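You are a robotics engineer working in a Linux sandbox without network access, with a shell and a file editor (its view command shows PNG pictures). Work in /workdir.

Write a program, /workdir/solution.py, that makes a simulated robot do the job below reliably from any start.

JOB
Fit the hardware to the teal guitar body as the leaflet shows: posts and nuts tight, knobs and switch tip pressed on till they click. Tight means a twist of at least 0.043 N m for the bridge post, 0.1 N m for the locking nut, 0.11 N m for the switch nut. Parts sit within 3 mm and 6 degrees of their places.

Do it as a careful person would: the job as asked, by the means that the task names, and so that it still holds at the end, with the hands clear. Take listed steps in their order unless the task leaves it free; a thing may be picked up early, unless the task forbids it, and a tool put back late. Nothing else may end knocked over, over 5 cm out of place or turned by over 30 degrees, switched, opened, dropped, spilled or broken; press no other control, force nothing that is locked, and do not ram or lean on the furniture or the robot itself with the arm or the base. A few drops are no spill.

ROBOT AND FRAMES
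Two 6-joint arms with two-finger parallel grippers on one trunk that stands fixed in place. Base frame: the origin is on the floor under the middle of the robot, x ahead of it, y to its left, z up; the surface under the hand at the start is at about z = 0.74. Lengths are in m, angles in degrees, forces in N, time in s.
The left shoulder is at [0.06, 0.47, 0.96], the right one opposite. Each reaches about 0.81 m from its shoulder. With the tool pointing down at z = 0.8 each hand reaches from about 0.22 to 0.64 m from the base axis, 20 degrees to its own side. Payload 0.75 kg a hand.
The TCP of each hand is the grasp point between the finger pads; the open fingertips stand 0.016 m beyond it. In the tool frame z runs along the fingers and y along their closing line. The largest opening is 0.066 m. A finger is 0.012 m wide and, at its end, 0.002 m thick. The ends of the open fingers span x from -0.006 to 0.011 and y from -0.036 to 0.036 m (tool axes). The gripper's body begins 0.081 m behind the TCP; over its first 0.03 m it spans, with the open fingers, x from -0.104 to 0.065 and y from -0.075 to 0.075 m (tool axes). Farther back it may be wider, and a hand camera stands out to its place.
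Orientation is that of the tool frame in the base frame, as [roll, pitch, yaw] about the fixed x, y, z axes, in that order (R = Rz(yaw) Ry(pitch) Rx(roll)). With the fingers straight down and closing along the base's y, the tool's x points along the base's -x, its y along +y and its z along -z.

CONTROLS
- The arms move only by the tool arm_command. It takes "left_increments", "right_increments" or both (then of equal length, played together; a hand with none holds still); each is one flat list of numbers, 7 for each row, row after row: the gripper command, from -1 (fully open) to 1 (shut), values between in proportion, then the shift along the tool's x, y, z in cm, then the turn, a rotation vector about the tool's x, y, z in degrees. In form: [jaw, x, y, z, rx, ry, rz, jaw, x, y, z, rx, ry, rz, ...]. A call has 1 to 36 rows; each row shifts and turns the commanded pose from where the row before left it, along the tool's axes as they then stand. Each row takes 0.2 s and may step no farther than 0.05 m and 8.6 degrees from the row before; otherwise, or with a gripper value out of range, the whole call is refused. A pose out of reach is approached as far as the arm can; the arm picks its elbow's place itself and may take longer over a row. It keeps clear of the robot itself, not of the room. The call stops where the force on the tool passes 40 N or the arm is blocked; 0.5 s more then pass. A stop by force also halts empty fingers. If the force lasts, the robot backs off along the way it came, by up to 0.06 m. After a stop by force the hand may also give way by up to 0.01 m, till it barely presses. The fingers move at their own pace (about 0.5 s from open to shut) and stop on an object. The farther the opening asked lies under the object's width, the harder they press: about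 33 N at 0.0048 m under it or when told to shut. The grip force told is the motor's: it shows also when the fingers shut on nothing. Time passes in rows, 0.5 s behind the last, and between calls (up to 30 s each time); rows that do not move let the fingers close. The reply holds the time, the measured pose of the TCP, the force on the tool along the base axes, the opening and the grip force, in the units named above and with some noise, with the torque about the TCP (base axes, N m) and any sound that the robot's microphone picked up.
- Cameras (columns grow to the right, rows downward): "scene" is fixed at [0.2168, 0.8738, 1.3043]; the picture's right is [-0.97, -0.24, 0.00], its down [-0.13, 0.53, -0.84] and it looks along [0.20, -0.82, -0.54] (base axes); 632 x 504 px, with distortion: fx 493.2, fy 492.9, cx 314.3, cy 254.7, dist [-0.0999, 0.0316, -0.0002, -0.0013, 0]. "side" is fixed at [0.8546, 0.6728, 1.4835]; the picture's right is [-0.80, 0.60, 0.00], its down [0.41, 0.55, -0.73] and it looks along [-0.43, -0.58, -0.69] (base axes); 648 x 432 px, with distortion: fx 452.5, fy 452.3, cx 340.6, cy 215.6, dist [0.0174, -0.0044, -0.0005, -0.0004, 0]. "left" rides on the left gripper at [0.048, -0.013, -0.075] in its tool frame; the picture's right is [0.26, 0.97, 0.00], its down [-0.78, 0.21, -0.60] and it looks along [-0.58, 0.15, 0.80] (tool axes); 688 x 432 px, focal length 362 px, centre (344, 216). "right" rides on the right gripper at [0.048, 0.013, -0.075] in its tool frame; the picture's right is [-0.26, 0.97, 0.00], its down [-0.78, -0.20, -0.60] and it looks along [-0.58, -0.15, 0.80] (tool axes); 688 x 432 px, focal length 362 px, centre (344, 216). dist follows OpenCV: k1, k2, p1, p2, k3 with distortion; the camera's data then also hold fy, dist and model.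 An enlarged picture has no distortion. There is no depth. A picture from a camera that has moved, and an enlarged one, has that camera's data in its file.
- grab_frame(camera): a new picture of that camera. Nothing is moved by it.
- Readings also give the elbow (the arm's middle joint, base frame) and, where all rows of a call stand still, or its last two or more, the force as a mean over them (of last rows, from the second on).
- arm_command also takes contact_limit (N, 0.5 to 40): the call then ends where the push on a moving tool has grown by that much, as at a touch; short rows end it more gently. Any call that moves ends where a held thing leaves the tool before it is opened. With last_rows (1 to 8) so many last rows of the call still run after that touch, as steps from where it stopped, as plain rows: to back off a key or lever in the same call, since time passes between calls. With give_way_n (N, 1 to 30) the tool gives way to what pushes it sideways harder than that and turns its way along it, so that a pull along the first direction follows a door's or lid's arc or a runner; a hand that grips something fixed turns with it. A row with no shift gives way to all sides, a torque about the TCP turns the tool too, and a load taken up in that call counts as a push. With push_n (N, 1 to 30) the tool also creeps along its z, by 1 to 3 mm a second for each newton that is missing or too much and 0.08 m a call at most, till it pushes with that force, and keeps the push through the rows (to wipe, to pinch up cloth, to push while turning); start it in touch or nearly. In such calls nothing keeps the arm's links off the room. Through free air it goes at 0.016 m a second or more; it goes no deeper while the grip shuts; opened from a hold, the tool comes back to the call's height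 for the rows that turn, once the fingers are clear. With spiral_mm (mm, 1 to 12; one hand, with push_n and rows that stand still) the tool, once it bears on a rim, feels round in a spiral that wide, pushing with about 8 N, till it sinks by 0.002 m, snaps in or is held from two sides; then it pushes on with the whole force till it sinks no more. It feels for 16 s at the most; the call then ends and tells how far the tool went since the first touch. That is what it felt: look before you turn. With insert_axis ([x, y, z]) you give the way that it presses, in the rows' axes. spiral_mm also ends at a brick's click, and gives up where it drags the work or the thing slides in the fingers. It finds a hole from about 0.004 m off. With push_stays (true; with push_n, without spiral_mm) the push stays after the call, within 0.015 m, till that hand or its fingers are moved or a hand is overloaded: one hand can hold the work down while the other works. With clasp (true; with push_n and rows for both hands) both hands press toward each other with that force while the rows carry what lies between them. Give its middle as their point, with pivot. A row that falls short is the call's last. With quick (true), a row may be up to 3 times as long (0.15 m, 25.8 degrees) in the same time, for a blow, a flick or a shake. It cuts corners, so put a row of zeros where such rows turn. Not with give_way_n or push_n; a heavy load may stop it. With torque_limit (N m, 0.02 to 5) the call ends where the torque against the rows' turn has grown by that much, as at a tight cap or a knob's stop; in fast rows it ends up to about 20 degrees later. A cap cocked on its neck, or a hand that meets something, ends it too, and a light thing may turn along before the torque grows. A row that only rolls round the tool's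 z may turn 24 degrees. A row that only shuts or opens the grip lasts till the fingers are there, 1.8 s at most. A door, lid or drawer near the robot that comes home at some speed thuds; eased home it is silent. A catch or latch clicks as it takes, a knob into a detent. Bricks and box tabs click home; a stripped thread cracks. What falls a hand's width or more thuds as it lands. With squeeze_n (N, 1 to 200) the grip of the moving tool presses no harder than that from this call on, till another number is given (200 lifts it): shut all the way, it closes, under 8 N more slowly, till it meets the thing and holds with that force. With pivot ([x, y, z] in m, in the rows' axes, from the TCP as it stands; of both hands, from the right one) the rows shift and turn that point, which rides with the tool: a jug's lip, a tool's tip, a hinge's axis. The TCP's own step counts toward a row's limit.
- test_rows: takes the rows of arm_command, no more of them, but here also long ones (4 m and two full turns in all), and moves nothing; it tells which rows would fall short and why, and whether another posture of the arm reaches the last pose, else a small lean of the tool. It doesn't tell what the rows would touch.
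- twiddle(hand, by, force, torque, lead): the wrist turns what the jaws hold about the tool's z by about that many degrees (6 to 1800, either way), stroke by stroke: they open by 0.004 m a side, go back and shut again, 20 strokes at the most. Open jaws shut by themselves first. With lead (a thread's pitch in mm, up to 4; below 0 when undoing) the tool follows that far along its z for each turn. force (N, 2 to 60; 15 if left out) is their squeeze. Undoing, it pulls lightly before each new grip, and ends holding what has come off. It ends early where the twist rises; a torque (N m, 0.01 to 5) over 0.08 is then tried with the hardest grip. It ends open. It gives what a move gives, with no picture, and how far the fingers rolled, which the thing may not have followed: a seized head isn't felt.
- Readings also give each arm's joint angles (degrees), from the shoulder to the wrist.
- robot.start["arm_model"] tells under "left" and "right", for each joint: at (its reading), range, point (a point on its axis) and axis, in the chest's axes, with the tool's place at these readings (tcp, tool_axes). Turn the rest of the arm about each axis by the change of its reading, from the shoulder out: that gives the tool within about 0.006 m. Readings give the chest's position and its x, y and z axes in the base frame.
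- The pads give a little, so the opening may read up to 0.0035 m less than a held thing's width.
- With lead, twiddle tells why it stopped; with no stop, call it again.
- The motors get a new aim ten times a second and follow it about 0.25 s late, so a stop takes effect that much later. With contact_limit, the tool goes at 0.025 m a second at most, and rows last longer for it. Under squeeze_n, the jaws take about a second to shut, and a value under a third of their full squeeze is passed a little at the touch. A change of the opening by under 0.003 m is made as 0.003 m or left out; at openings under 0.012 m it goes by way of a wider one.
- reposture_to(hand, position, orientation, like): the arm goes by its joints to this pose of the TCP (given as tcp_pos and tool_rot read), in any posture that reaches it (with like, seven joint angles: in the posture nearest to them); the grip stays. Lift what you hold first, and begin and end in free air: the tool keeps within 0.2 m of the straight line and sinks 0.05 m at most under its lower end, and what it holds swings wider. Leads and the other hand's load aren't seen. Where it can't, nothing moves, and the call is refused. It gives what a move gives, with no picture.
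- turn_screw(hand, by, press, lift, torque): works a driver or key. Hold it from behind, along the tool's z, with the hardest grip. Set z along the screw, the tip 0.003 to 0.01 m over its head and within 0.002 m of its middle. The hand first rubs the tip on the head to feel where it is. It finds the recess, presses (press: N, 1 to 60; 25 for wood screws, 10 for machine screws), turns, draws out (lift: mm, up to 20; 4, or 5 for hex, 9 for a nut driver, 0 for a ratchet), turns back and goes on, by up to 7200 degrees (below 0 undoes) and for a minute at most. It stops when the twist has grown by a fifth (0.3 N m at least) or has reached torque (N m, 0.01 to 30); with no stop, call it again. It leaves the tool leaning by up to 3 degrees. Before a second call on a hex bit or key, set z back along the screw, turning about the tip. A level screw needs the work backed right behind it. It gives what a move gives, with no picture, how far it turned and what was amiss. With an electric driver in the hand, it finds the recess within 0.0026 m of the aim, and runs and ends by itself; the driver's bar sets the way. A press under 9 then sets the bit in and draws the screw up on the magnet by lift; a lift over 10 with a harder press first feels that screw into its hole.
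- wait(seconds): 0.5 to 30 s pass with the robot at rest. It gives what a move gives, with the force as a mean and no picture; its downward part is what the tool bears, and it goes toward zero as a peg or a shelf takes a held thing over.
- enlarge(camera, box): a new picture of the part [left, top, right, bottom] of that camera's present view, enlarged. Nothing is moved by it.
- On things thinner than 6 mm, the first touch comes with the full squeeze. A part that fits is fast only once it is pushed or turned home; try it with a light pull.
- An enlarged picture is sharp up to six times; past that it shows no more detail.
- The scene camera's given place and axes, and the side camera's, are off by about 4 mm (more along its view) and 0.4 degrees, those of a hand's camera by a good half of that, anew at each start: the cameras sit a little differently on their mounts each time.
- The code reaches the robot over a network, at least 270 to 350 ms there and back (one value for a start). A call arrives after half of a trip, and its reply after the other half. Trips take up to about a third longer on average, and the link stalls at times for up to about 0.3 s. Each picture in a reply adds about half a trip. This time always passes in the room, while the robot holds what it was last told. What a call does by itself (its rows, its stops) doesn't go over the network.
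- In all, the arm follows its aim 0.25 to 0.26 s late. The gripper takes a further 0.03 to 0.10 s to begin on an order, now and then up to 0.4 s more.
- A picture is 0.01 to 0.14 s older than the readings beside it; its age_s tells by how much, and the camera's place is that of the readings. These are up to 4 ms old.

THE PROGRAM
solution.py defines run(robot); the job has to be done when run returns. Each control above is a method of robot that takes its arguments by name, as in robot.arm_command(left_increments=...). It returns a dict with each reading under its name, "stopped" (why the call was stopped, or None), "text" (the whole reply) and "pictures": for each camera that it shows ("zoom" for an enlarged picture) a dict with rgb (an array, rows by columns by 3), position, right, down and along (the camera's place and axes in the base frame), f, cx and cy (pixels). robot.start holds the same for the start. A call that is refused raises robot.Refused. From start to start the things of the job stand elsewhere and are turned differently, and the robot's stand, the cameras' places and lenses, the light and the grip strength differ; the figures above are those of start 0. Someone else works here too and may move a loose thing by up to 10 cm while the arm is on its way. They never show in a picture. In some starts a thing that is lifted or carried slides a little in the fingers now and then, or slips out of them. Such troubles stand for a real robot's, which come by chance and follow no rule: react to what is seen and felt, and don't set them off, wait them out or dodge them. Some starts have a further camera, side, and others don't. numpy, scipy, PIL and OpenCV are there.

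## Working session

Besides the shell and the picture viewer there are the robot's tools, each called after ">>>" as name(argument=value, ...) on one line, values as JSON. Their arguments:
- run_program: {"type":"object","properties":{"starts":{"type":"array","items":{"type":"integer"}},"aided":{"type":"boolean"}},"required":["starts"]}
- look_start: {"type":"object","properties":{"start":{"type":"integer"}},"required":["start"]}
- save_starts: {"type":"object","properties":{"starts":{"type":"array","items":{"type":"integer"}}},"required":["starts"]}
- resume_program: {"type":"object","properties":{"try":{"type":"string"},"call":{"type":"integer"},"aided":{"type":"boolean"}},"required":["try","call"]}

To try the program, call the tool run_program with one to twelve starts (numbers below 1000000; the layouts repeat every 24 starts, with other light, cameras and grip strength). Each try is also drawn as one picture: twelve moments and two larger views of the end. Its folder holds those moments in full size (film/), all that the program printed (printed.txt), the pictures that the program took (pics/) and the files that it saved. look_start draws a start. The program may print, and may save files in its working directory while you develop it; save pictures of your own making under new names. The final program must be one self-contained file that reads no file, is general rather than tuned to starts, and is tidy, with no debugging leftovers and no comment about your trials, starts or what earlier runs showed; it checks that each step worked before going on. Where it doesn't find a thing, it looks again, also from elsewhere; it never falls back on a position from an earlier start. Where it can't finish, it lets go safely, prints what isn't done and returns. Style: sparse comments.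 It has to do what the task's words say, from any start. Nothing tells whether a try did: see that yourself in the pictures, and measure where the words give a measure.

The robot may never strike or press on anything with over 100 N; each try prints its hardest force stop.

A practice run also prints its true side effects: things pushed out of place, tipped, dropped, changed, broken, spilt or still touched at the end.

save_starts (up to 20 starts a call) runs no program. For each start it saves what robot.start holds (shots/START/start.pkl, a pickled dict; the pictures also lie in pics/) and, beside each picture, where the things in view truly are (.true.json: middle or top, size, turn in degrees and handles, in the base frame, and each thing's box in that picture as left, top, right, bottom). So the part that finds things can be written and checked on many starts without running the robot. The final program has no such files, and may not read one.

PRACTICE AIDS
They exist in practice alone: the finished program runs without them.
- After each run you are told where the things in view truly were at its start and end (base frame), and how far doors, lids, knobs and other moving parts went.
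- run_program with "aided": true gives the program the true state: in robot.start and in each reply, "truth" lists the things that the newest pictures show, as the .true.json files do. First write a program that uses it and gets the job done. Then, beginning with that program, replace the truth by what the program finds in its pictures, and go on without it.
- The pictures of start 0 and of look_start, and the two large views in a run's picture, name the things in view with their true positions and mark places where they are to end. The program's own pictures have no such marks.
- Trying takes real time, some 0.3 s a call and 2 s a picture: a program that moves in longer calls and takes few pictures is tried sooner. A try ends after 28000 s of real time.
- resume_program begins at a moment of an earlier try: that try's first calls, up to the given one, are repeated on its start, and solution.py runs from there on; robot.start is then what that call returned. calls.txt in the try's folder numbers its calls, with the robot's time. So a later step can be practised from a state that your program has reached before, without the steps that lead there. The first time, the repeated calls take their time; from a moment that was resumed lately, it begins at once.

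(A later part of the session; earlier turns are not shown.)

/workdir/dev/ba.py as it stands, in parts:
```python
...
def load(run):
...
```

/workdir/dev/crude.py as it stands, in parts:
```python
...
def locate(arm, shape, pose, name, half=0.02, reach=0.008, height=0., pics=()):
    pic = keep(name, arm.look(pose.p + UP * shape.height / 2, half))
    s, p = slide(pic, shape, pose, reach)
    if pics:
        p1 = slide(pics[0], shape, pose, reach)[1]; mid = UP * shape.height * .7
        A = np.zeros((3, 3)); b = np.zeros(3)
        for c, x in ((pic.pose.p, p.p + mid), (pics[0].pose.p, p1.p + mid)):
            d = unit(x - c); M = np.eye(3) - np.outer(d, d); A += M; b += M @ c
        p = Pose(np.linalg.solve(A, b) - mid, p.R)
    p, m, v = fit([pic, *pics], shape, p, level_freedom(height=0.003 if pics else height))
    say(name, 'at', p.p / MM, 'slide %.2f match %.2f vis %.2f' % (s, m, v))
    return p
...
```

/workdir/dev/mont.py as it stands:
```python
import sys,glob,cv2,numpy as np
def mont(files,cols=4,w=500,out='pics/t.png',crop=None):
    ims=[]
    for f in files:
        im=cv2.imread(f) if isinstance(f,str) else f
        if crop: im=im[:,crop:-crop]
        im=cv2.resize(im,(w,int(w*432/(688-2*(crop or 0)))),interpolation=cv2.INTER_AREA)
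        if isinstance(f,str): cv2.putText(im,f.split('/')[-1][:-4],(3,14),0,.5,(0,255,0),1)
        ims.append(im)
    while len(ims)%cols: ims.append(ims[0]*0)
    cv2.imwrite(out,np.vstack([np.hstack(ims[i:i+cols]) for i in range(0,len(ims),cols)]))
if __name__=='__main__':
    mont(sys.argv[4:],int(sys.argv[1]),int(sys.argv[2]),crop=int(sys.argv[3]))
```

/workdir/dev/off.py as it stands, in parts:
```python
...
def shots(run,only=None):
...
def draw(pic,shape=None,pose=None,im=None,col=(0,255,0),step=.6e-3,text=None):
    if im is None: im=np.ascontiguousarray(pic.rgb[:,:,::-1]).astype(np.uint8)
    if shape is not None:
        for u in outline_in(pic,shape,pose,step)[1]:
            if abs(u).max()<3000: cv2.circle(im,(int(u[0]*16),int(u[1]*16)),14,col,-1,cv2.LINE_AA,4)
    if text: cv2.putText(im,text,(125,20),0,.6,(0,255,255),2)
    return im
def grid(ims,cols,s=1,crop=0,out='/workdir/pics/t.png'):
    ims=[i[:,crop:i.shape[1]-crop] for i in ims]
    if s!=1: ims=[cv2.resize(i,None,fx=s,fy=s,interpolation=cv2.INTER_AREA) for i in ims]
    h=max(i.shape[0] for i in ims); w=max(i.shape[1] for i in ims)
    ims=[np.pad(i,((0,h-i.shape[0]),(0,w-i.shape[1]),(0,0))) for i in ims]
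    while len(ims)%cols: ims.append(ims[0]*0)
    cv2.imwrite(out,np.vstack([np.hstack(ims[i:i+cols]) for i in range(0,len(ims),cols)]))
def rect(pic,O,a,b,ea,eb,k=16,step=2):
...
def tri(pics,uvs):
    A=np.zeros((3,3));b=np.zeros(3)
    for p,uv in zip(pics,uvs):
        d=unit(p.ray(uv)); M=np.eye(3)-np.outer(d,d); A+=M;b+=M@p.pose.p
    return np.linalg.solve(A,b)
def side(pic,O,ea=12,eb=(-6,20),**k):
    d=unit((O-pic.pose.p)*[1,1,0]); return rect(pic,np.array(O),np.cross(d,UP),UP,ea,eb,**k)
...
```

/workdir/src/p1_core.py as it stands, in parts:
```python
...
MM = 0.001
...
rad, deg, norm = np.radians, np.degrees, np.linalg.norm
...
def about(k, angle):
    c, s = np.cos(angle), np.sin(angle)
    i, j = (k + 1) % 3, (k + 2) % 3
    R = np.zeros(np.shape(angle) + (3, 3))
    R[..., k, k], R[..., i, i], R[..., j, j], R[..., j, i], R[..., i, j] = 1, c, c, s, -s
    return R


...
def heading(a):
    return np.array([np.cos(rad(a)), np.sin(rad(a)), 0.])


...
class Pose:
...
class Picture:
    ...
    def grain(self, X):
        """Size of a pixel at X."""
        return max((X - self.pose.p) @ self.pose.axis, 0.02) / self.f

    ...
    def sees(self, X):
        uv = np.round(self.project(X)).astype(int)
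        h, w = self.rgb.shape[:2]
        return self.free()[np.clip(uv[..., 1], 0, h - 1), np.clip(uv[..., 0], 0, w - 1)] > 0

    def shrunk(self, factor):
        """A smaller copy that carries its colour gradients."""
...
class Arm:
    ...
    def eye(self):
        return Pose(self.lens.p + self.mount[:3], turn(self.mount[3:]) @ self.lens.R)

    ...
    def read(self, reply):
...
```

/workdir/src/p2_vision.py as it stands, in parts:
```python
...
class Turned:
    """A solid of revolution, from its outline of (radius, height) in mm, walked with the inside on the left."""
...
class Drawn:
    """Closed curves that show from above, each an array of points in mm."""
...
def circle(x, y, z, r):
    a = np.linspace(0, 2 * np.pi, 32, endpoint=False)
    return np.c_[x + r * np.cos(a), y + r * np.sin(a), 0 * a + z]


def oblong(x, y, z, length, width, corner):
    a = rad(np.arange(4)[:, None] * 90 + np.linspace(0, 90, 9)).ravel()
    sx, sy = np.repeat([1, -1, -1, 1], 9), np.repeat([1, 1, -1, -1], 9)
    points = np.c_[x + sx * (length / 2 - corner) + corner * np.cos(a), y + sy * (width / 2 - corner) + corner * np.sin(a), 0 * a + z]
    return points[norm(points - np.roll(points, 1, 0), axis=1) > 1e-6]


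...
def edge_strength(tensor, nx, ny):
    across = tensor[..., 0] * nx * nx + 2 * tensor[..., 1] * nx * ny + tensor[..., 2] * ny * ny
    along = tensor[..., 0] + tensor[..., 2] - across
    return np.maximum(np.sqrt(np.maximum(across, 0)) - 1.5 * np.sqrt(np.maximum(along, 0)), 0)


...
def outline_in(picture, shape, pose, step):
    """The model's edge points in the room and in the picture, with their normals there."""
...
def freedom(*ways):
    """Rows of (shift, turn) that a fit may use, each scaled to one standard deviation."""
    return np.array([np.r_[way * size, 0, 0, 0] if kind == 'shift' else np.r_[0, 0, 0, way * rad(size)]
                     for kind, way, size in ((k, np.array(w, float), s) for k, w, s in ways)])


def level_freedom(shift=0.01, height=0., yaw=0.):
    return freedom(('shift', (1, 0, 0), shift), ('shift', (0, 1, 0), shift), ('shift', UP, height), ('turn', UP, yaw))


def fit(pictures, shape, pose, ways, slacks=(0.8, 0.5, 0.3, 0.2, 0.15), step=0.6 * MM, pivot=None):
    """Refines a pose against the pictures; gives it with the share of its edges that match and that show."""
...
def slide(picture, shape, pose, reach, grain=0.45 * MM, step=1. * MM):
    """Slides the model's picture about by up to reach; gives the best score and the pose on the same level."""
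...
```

View /workdir/pics/t1.png

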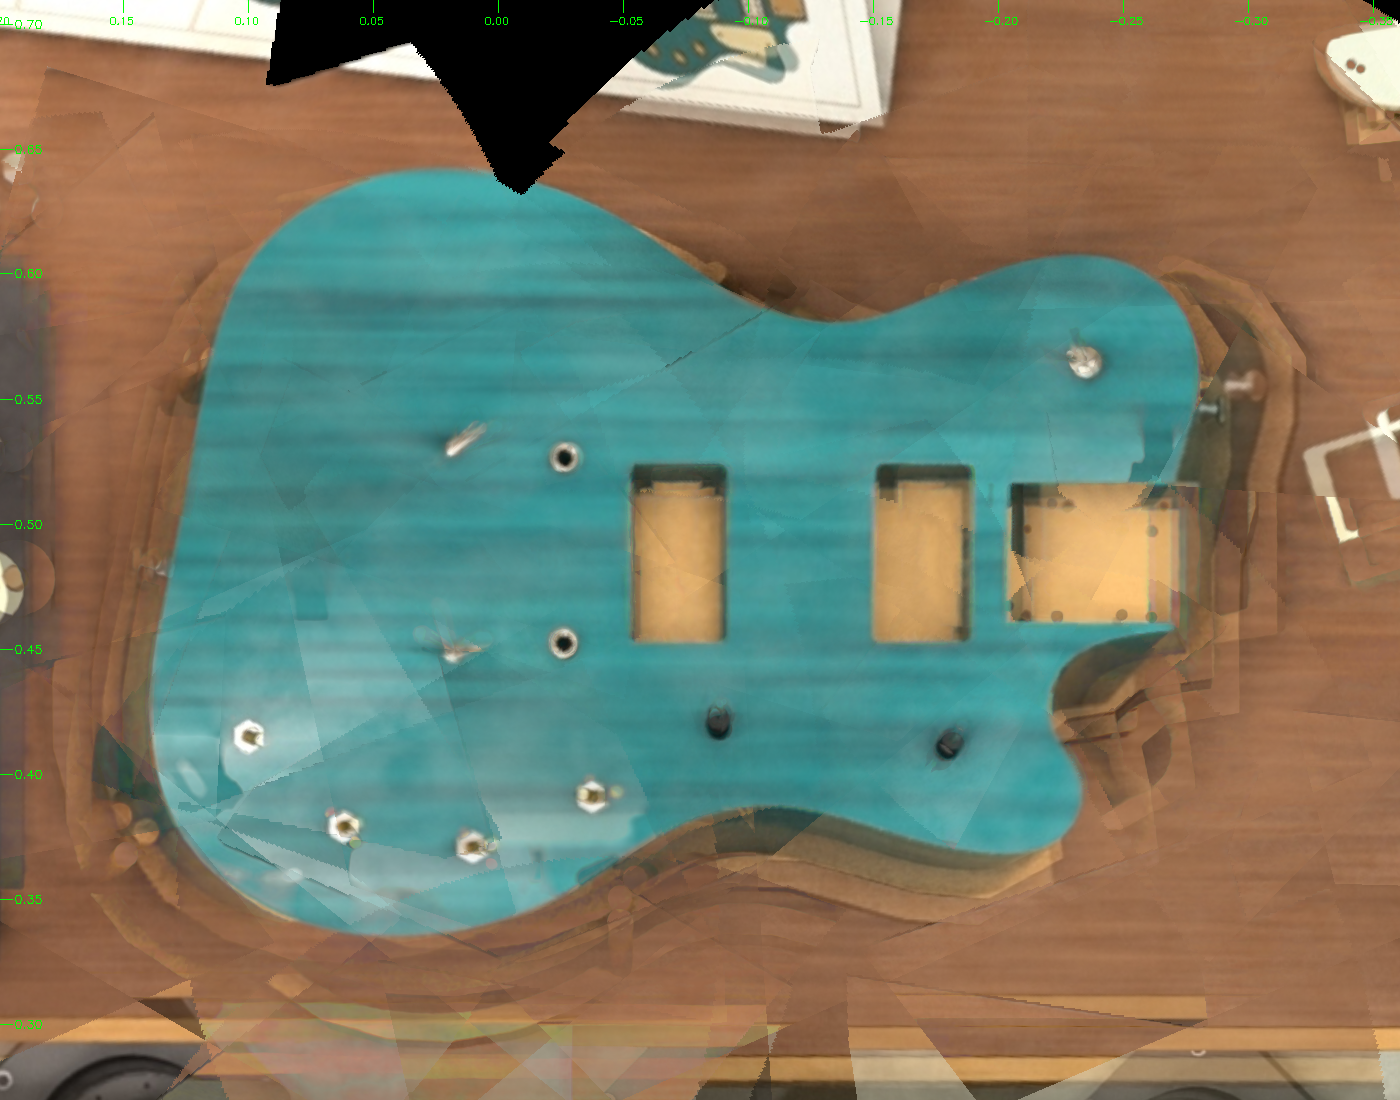

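View /workdir/pics/t2.png

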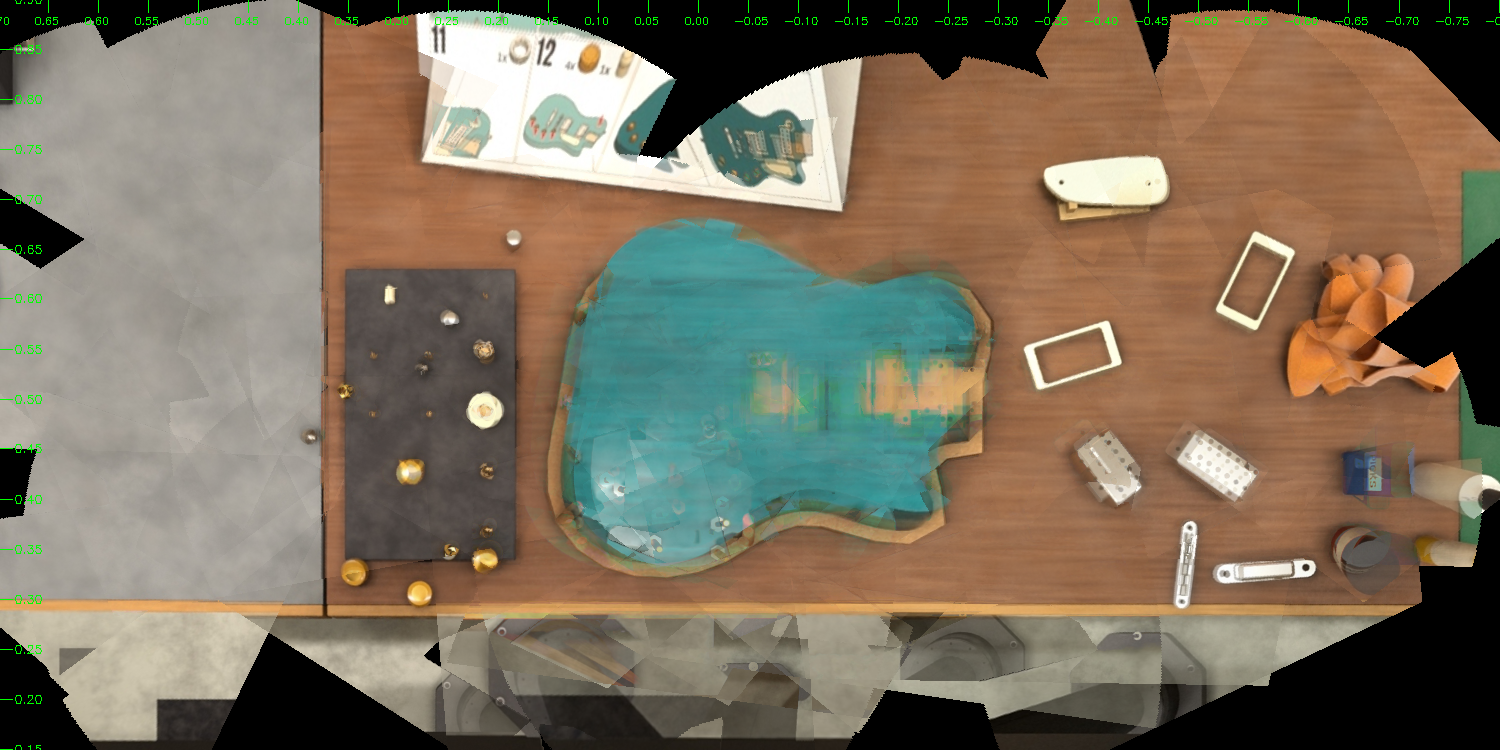

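```bash
cd /workdir; python dev/mont.py 4 480 30 runs/014_start18/s00*.jpg runs/014_start18/s01*.jpg runs/014_start18/s02[0-7]*.jpg
```

```text
(no output)
```

View /workdir/pics/t.png

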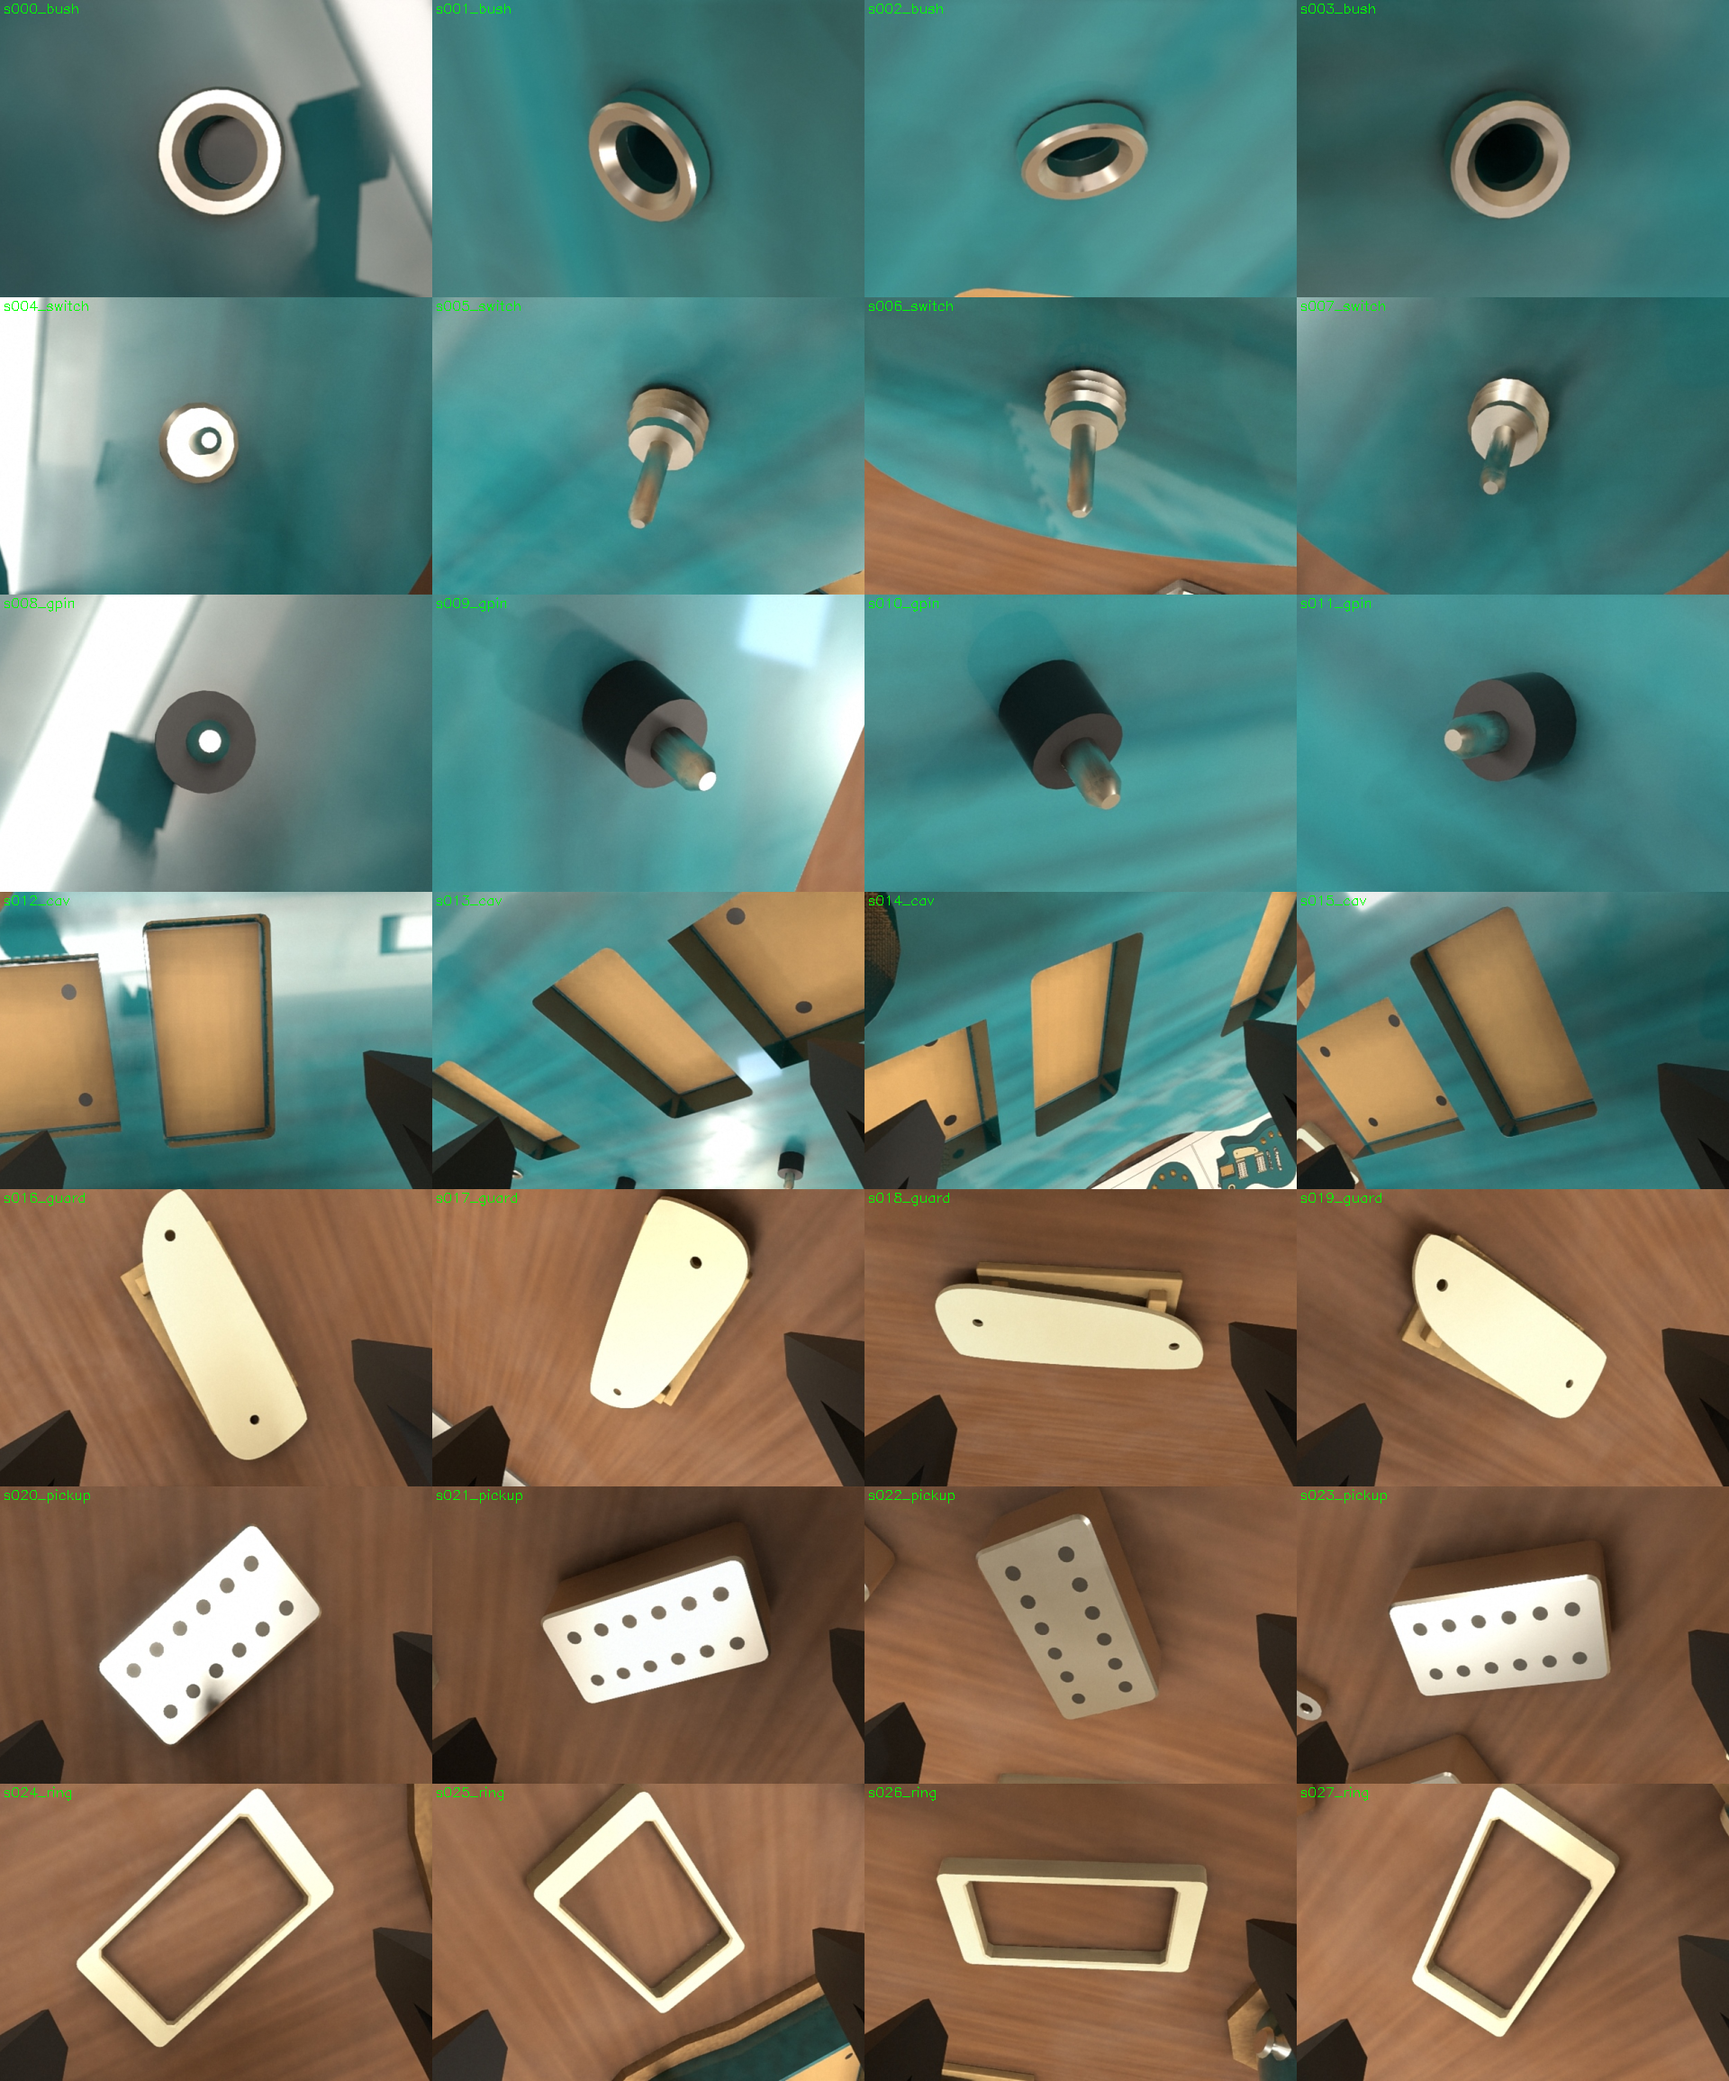

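```bash
cd /workdir; cat > /tmp/a.py <<'E'
exec(open('/workdir/dev/off.py').read())
import json
T={}
for f in glob.glob('shots/18/pics/*.true.json'):
    for t in json.load(open(f))['things']: T[t['name'],tuple(t['centre'])]=t
for t in T.values():
    if t['centre'][1]<0: print(t['name'],t['centre'],t['yaw'],t['size'],t['foot_top_z'])
A=shots('runs/014_start18'); B=shots('runs/021_start18')
def top(p,c,yaw,ea,eb,k=7):
    return rect(p,np.array(c),heading(yaw),heading(yaw+90),ea,(-eb,eb),k=k,step=5)
g=[t for t in T.values() if t['name']=='finger guard'][0]
ims=[top(A[16],g['centre'][:2]+[g['foot_top_z'][1]],g['yaw']+90*(g['size'][1]>g['size'][0]),68,28),top(A[19],g['centre'][:2]+[g['foot_top_z'][1]],g['yaw']+90*(g['size'][1]>g['size'][0]),68,28),
 top(B[25],[.33,-.564,.751],-86,55,14,8.6),top(B[30],[.336,-.485,.749],-6,47,12,10),top(A[20],[.433,-.512,.766],56,50,25,9.5),top(A[24],[.545,-.371,.748],-73,50,27,9.5)]
grid(ims,2,out='pics/t1.png')
s=1920/1745
def px(i,x,y): 
    return np.array([(x*s-480*(i%4))*628/480+30,(y*s-330*(i//4))*432/330])
for name,idx,pts in (('bush',(0,1,2,3),((222,153),(650,165),(1093,163),(1523,160))),('sw',(4,5,6,7),((211,444),(644,528),(1089,518),(1504,491))),('gp',(8,9,10,11),((212,747),(713,788),(1121,808),(1467,747)))):
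    X=tri([A[i] for i in idx],[px(i,*p) for i,p in zip(idx,pts)]); print(name,X*1000); T[name]=X
ims=[side(A[i],np.r_[T[n][:2],.789],10,(-5,29),k=18) for n,i in (('bush',1),('bush',2),('sw',5),('sw',6),('gp',9),('gp',10))]
grid(ims,6,out='pics/t2.png')
E
python /tmp/a.py
```

```text
covered pickup [0.429, -0.407, 0.753] -52.0 [0.038, 0.07, 0.026] [0.74, 0.766]
pickup ring [0.62, -0.554, 0.744] 64.0 [0.046, 0.089, 0.008] [0.74, 0.748]
covered pickup [0.433, -0.512, 0.753] -34.0 [0.038, 0.07, 0.026] [0.74, 0.766]
pickup ring [0.545, -0.371, 0.744] -163.0 [0.046, 0.089, 0.008] [0.74, 0.748]
bridge [0.336, -0.485, 0.746] -96.0 [0.014, 0.087, 0.012] [0.74, 0.752]
tailpiece [0.33, -0.564, 0.747] -176.0 [0.018, 0.101, 0.015] [0.74, 0.755]
finger guard [0.71, -0.403, 0.755] -84.0 [0.125, 0.046, 0.003] [0.754, 0.757]
bush [450.79 -25.95 791.86]
sw [ 564.27 -236.23  809.54]
gp [ 409.84 -181.24  804.05]
```

View /workdir/pics/t1.png

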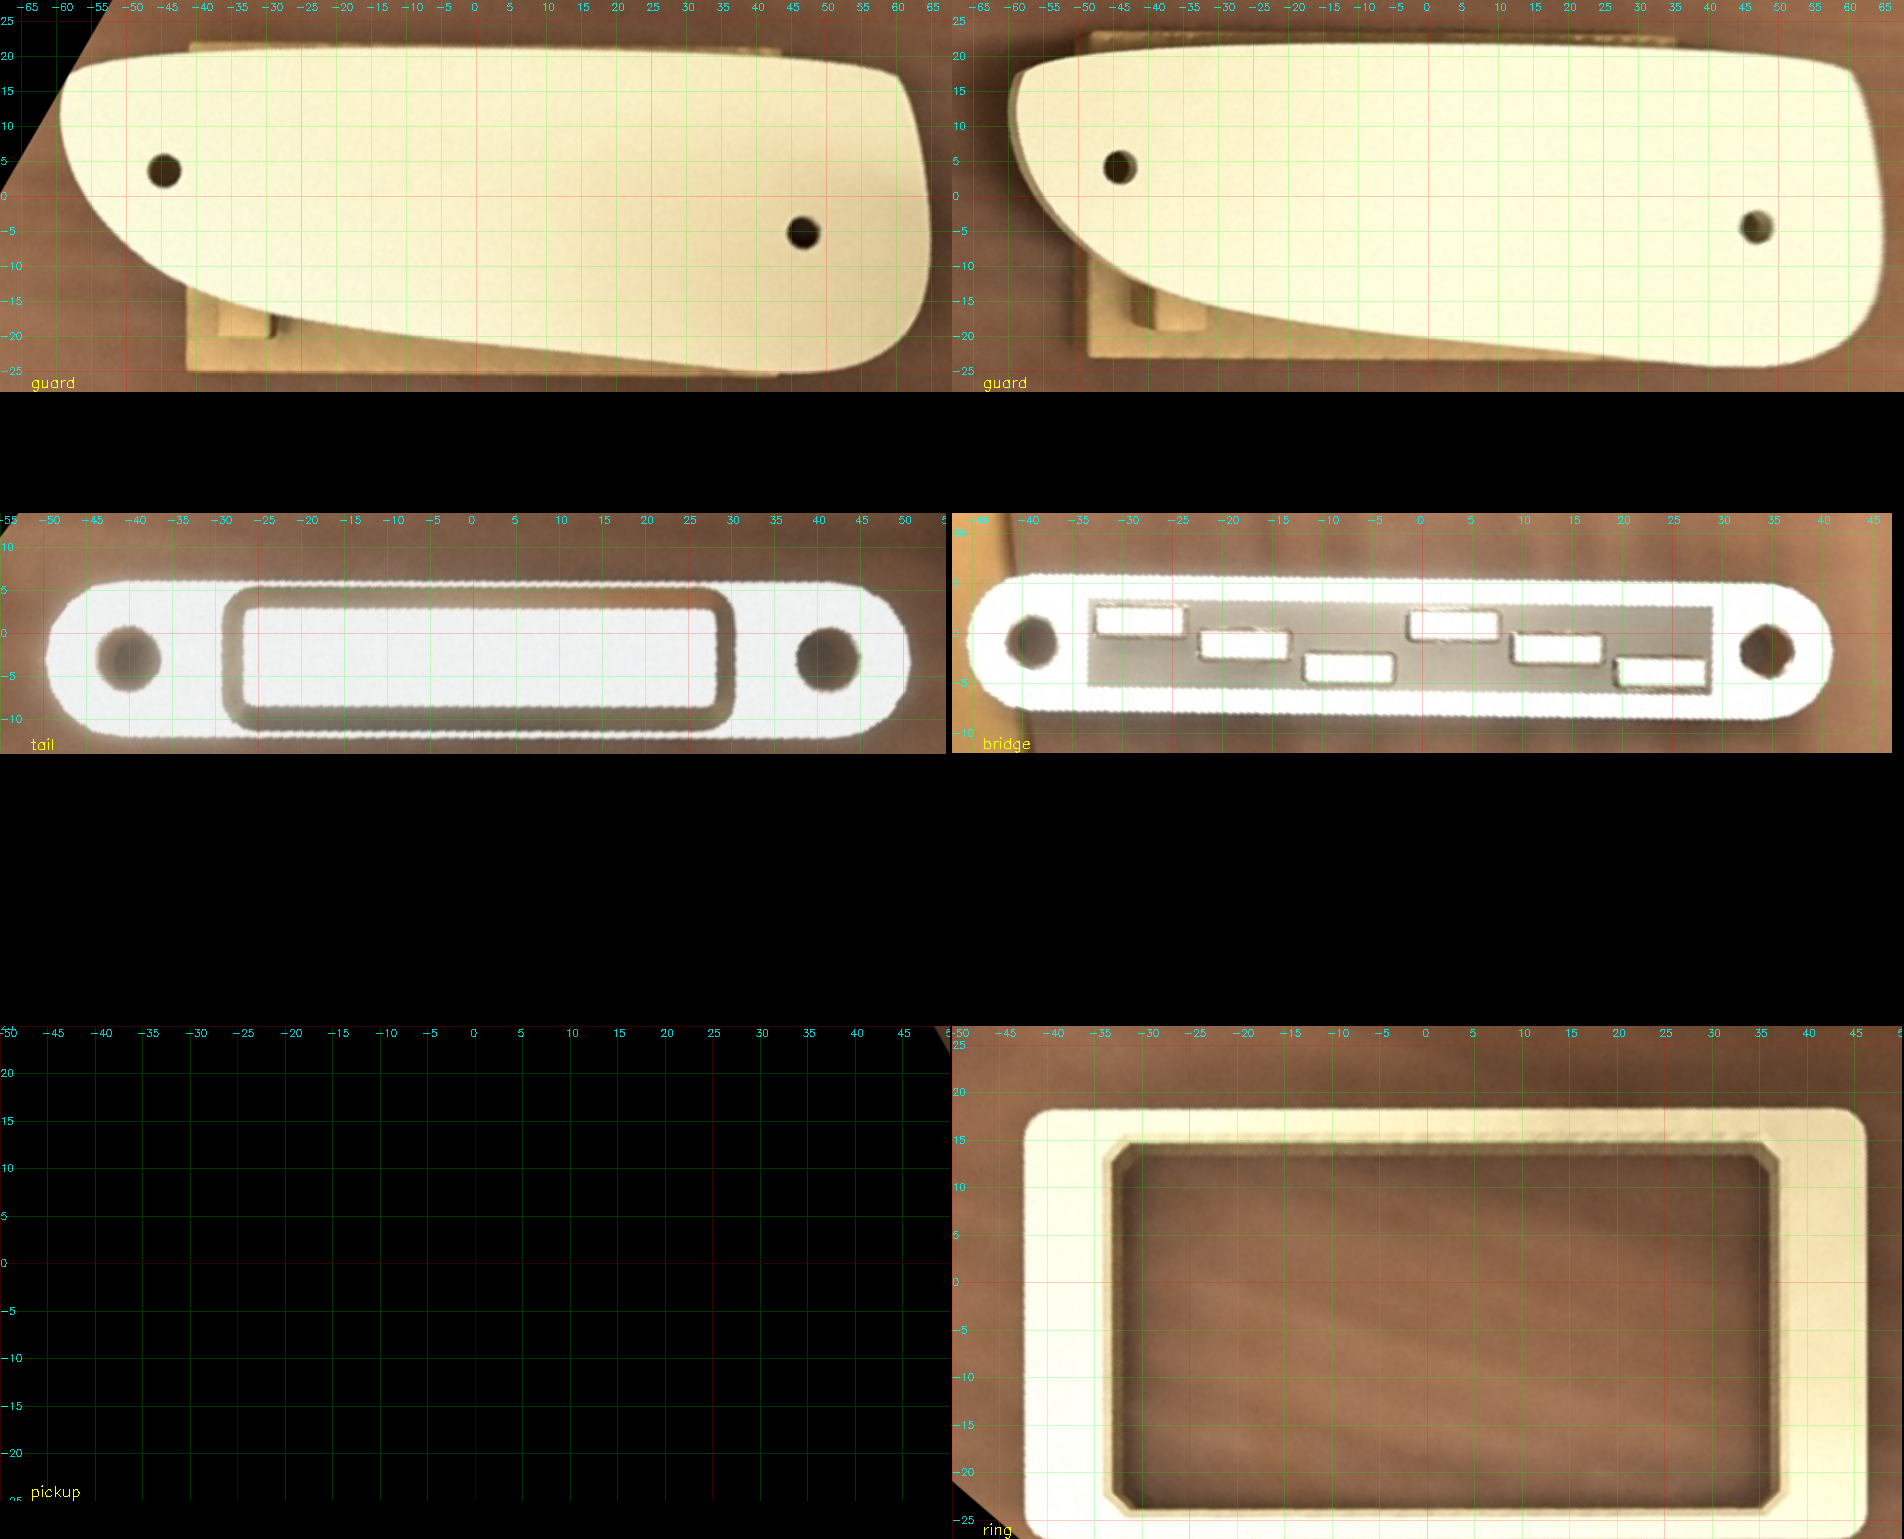

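View /workdir/pics/t2.png

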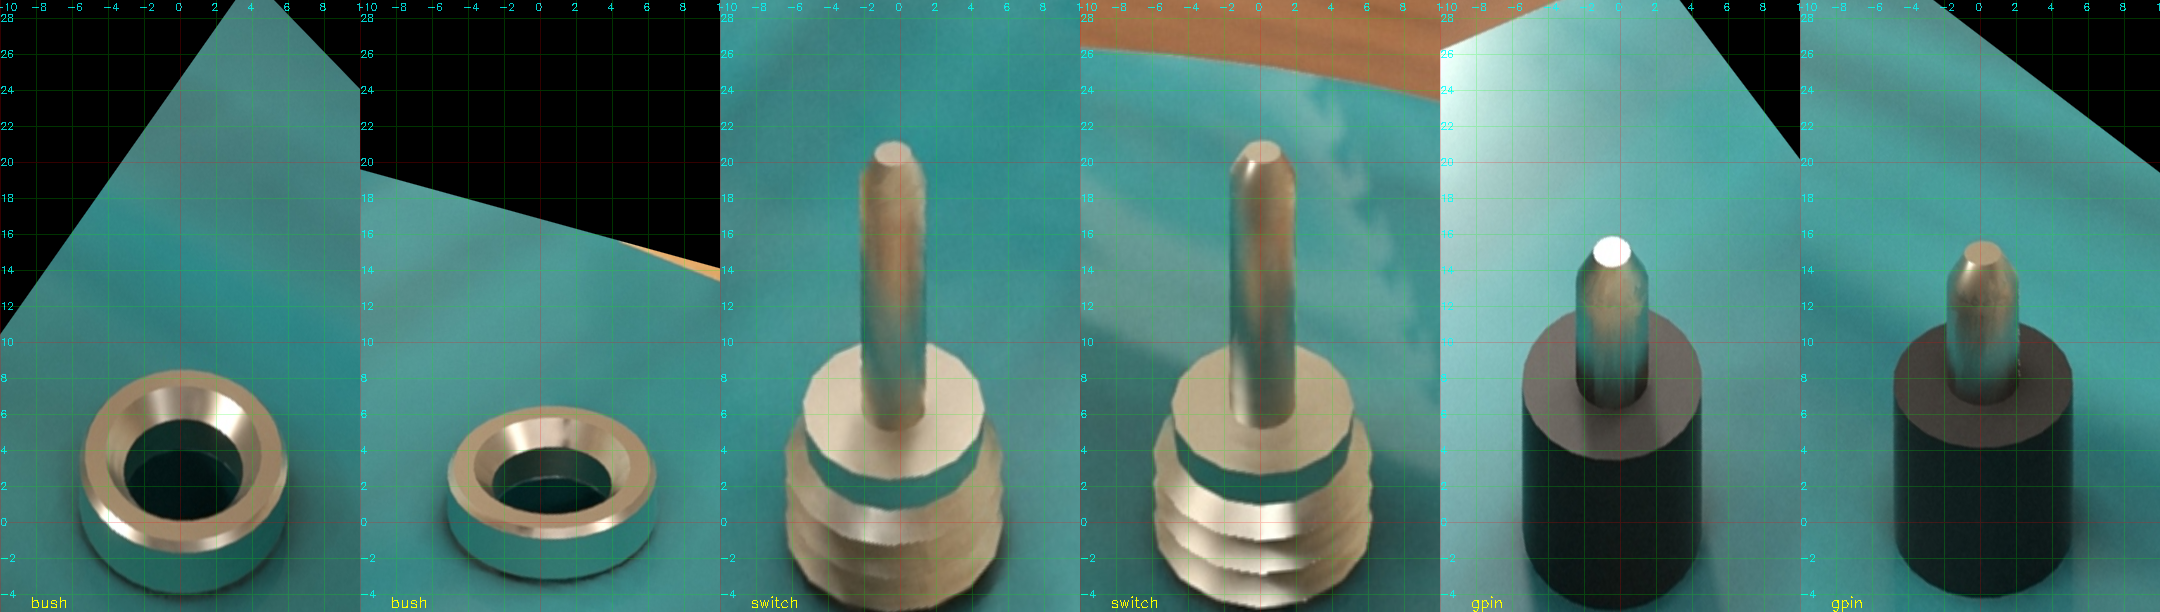

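```bash
cd /workdir; cat > dev/shape.py <<'E'
exec(open('/workdir/dev/off.py').read())
def tune(name,make,x0,pics,pose,ways,step=.5e-3,show=None,pre=.004):
    x=np.array(x0,float); sh=make(*x)
    ps=[slide(p,sh,pose,pre,.3e-3)[1] for p in pics]
    for p,q in zip(pics,ps):
        d=q.p-pose.p; p.pose=p.pose+(-d); p.levels={}
    for sl in (.5,.3,.2,.15,.12,.12):
        pose=fit(pics,sh,pose,ways,(sl,sl),step)[0]
        for p in pics:
            q=fit([p],sh,pose,freedom(('shift',p.pose.R[:,0],.002),('shift',p.pose.R[:,1],.002)),(sl,sl),step)[0]
            p.pose=p.pose+(pose.p-q.p); p.levels={}
        sm=[p.shrunk(sl*MM/1.0/p.grain(pose.p)) for p in pics]
        def score(x):
            s=make(*x); t=0
            for m in sm:
                X,uv,n=outline_in(m,s,pose,step); k=m.sees(X); uv,n=uv[k],n[k]
                t+=np.log1p(edge_strength(cv2.remap(m.tensor,uv[None].astype(np.float32),None,cv2.INTER_LINEAR)[0],n[:,0],n[:,1])).mean()
            return t
        best=score(x)
        for i in range(len(x)):
            for d in (sl*.6,-sl*.6,sl*.25,-sl*.25):
                for _ in range(3):
                    y=x.copy(); y[i]+=d; s=score(y)
                    if s>best+1e-3: best,x=s,y
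                    else: break
        sh=make(*x)
    pose,m,v=fit(pics,sh,pose,ways,(.2,.15),step)
    print(name,x,'pose',pose.p*1e3,pose.axis,'match %.2f'%m,flush=True)
    return [draw(p,sh,pose,step=step,text=name) for p in (pics if show is None else [pics[i] for i in show])]
E
cat > /tmp/a.py <<'E'
exec(open('/workdir/dev/shape.py').read())
A=shots('runs/014_start18'); B=shots('runs/021_start18')
W=level_freedom(.005,.003); WY=level_freedom(.005,.002,5); ims=[]
FREE=freedom(*[('shift',w,.003) for w in np.eye(3)],*[('turn',w,10) for w in np.eye(3)])
ims+=tune('bush',lambda r,h,c,ri,rc,d:Turned([(ri,0),(r,0),(r,h-c),(r-c,h),(rc,h),(ri,h-d)],(0,)),[5.8,2.5,.4,3.3,4.3,1.2],A[0:4],Pose((.4508,-.026,.7893)),W,.3e-3,(0,1,2))
ims+=tune('switch',lambda r,h0,r1,h1,h2,r2,h3,r3,h4:Turned([(0,0),(r,0),(r,h0),(r1,h1),(r1,h2),(r2,h2),(r2,h3),(r3,h4),(0,h4)],(1,5,6)),[6,3.7,5,5,6.5,1.8,19,1,20.5],A[4:8],Pose((.5643,-.2362,.789)),W,.3e-3,(0,1,2))
ims+=tune('gpin',lambda r,h,r2,h3,r3,h4:Turned([(0,0),(r,0),(r,h),(r2,h),(r2,h3),(r3,h4),(0,h4)],(4,)),[5,7.5,2,13,1,15],A[8:12],Pose((.4098,-.1812,.789)),W,.3e-3,(0,1,2))
ims+=tune('cav',lambda a,b,c:Drawn(oblong(0,0,0,a,b,c)),[71,39,3],A[12:16],Pose((.488,-.170,.789)),WY,1e-3,(0,1,2))
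ims+=tune('pickup',lambda a,b,c,dx,dy,r:Drawn(oblong(0,0,26,a,b,c),*[circle(dx*(i-2.5),s*dy,26,r) for i in range(6) for s in(-1,1)]),[69,37,3,10,9,2.2],A[20:24],Pose((.429,-.407,.74),about(2,rad(38))),WY,1e-3,(0,1,2),.008)
ims+=tune('ring',lambda a,b,c,d,e,f:Drawn(oblong(0,0,8,a,b,c),oblong(0,0,8,d,e,f)),[89,46,3,72,40,3],A[24:28],Pose((.545,-.371,.74),about(2,rad(-73))),WY,1e-3,(0,1,2),.008)
ims+=tune('tail',lambda a,b,h,s,r,d,e,f,g,h2:Drawn(oblong(0,0,h,a,b,b/2),circle(-s,0,h,r),circle(s,0,h,r),oblong(0,0,h,d,e,3),oblong(0,0,h2,f,g,1.5)),[100.5,18,11,41,3.8,60,16.5,55,11.5,15],B[25:30],Pose((.33,-.564,.74),about(2,rad(-86))),WY,1e-3,(0,1,3),.008)
ims+=tune('bridge',lambda a,b,h,s,r,d,e:Drawn(oblong(0,0,h,a,b,b/2),circle(-s,0,h,r),circle(s,0,h,r),oblong(0,0,h,d,e,.01)),[87,14,9,37,2.7,62.5,8.7],B[30:35],Pose((.336,-.485,.74),about(2,rad(-6))),WY,1e-3,(0,1,3),.008)
grid(ims,6,.5,40,'pics/t1.png')
E
time python /tmp/a.py
```

```text
bush [ 5.75  1.85 -0.    3.28  5.74  0.61] pose [450.81 -26.09 789.27] [0. 0. 1.] match 0.74
switch [ 6.    3.78  5.    4.89  6.5   1.79 19.34  1.02 20.54] pose [ 564.41 -236.33  788.99] [0. 0. 1.] match 0.84
gpin [ 5.    7.73  1.99 13.43  1.06 14.75] pose [ 409.79 -181.18  789.04] [0. 0. 1.] match 0.86
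cav [70.95 39.27  3.15] pose [ 488.09 -170.08  789.08] [0. 0. 1.] match 0.79
pickup [67.57 36.82  3.91 10.11  8.9   2.35] pose [ 429.   -406.99  739.97] [0. 0. 1.] match 0.51
ring [89.19 45.82  3.15 70.68 39.14  3.84] pose [ 545.25 -371.32  738.57] [0. 0. 1.] match 0.60
tail [100.09  18.02  10.07  40.46   3.58  58.92  16.15  53.49  10.97  14.36] pose [ 330.05 -564.17  740.82] [0. 0. 1.] match 0.65
bridge [86.23 13.62  8.88 36.58  2.51 62.31  8.85] pose [ 336.03 -485.04  740.14] [0. 0. 1.] match 0.83
real	0m23.947s
user	0m22.064s
sys	0m2.497s
```

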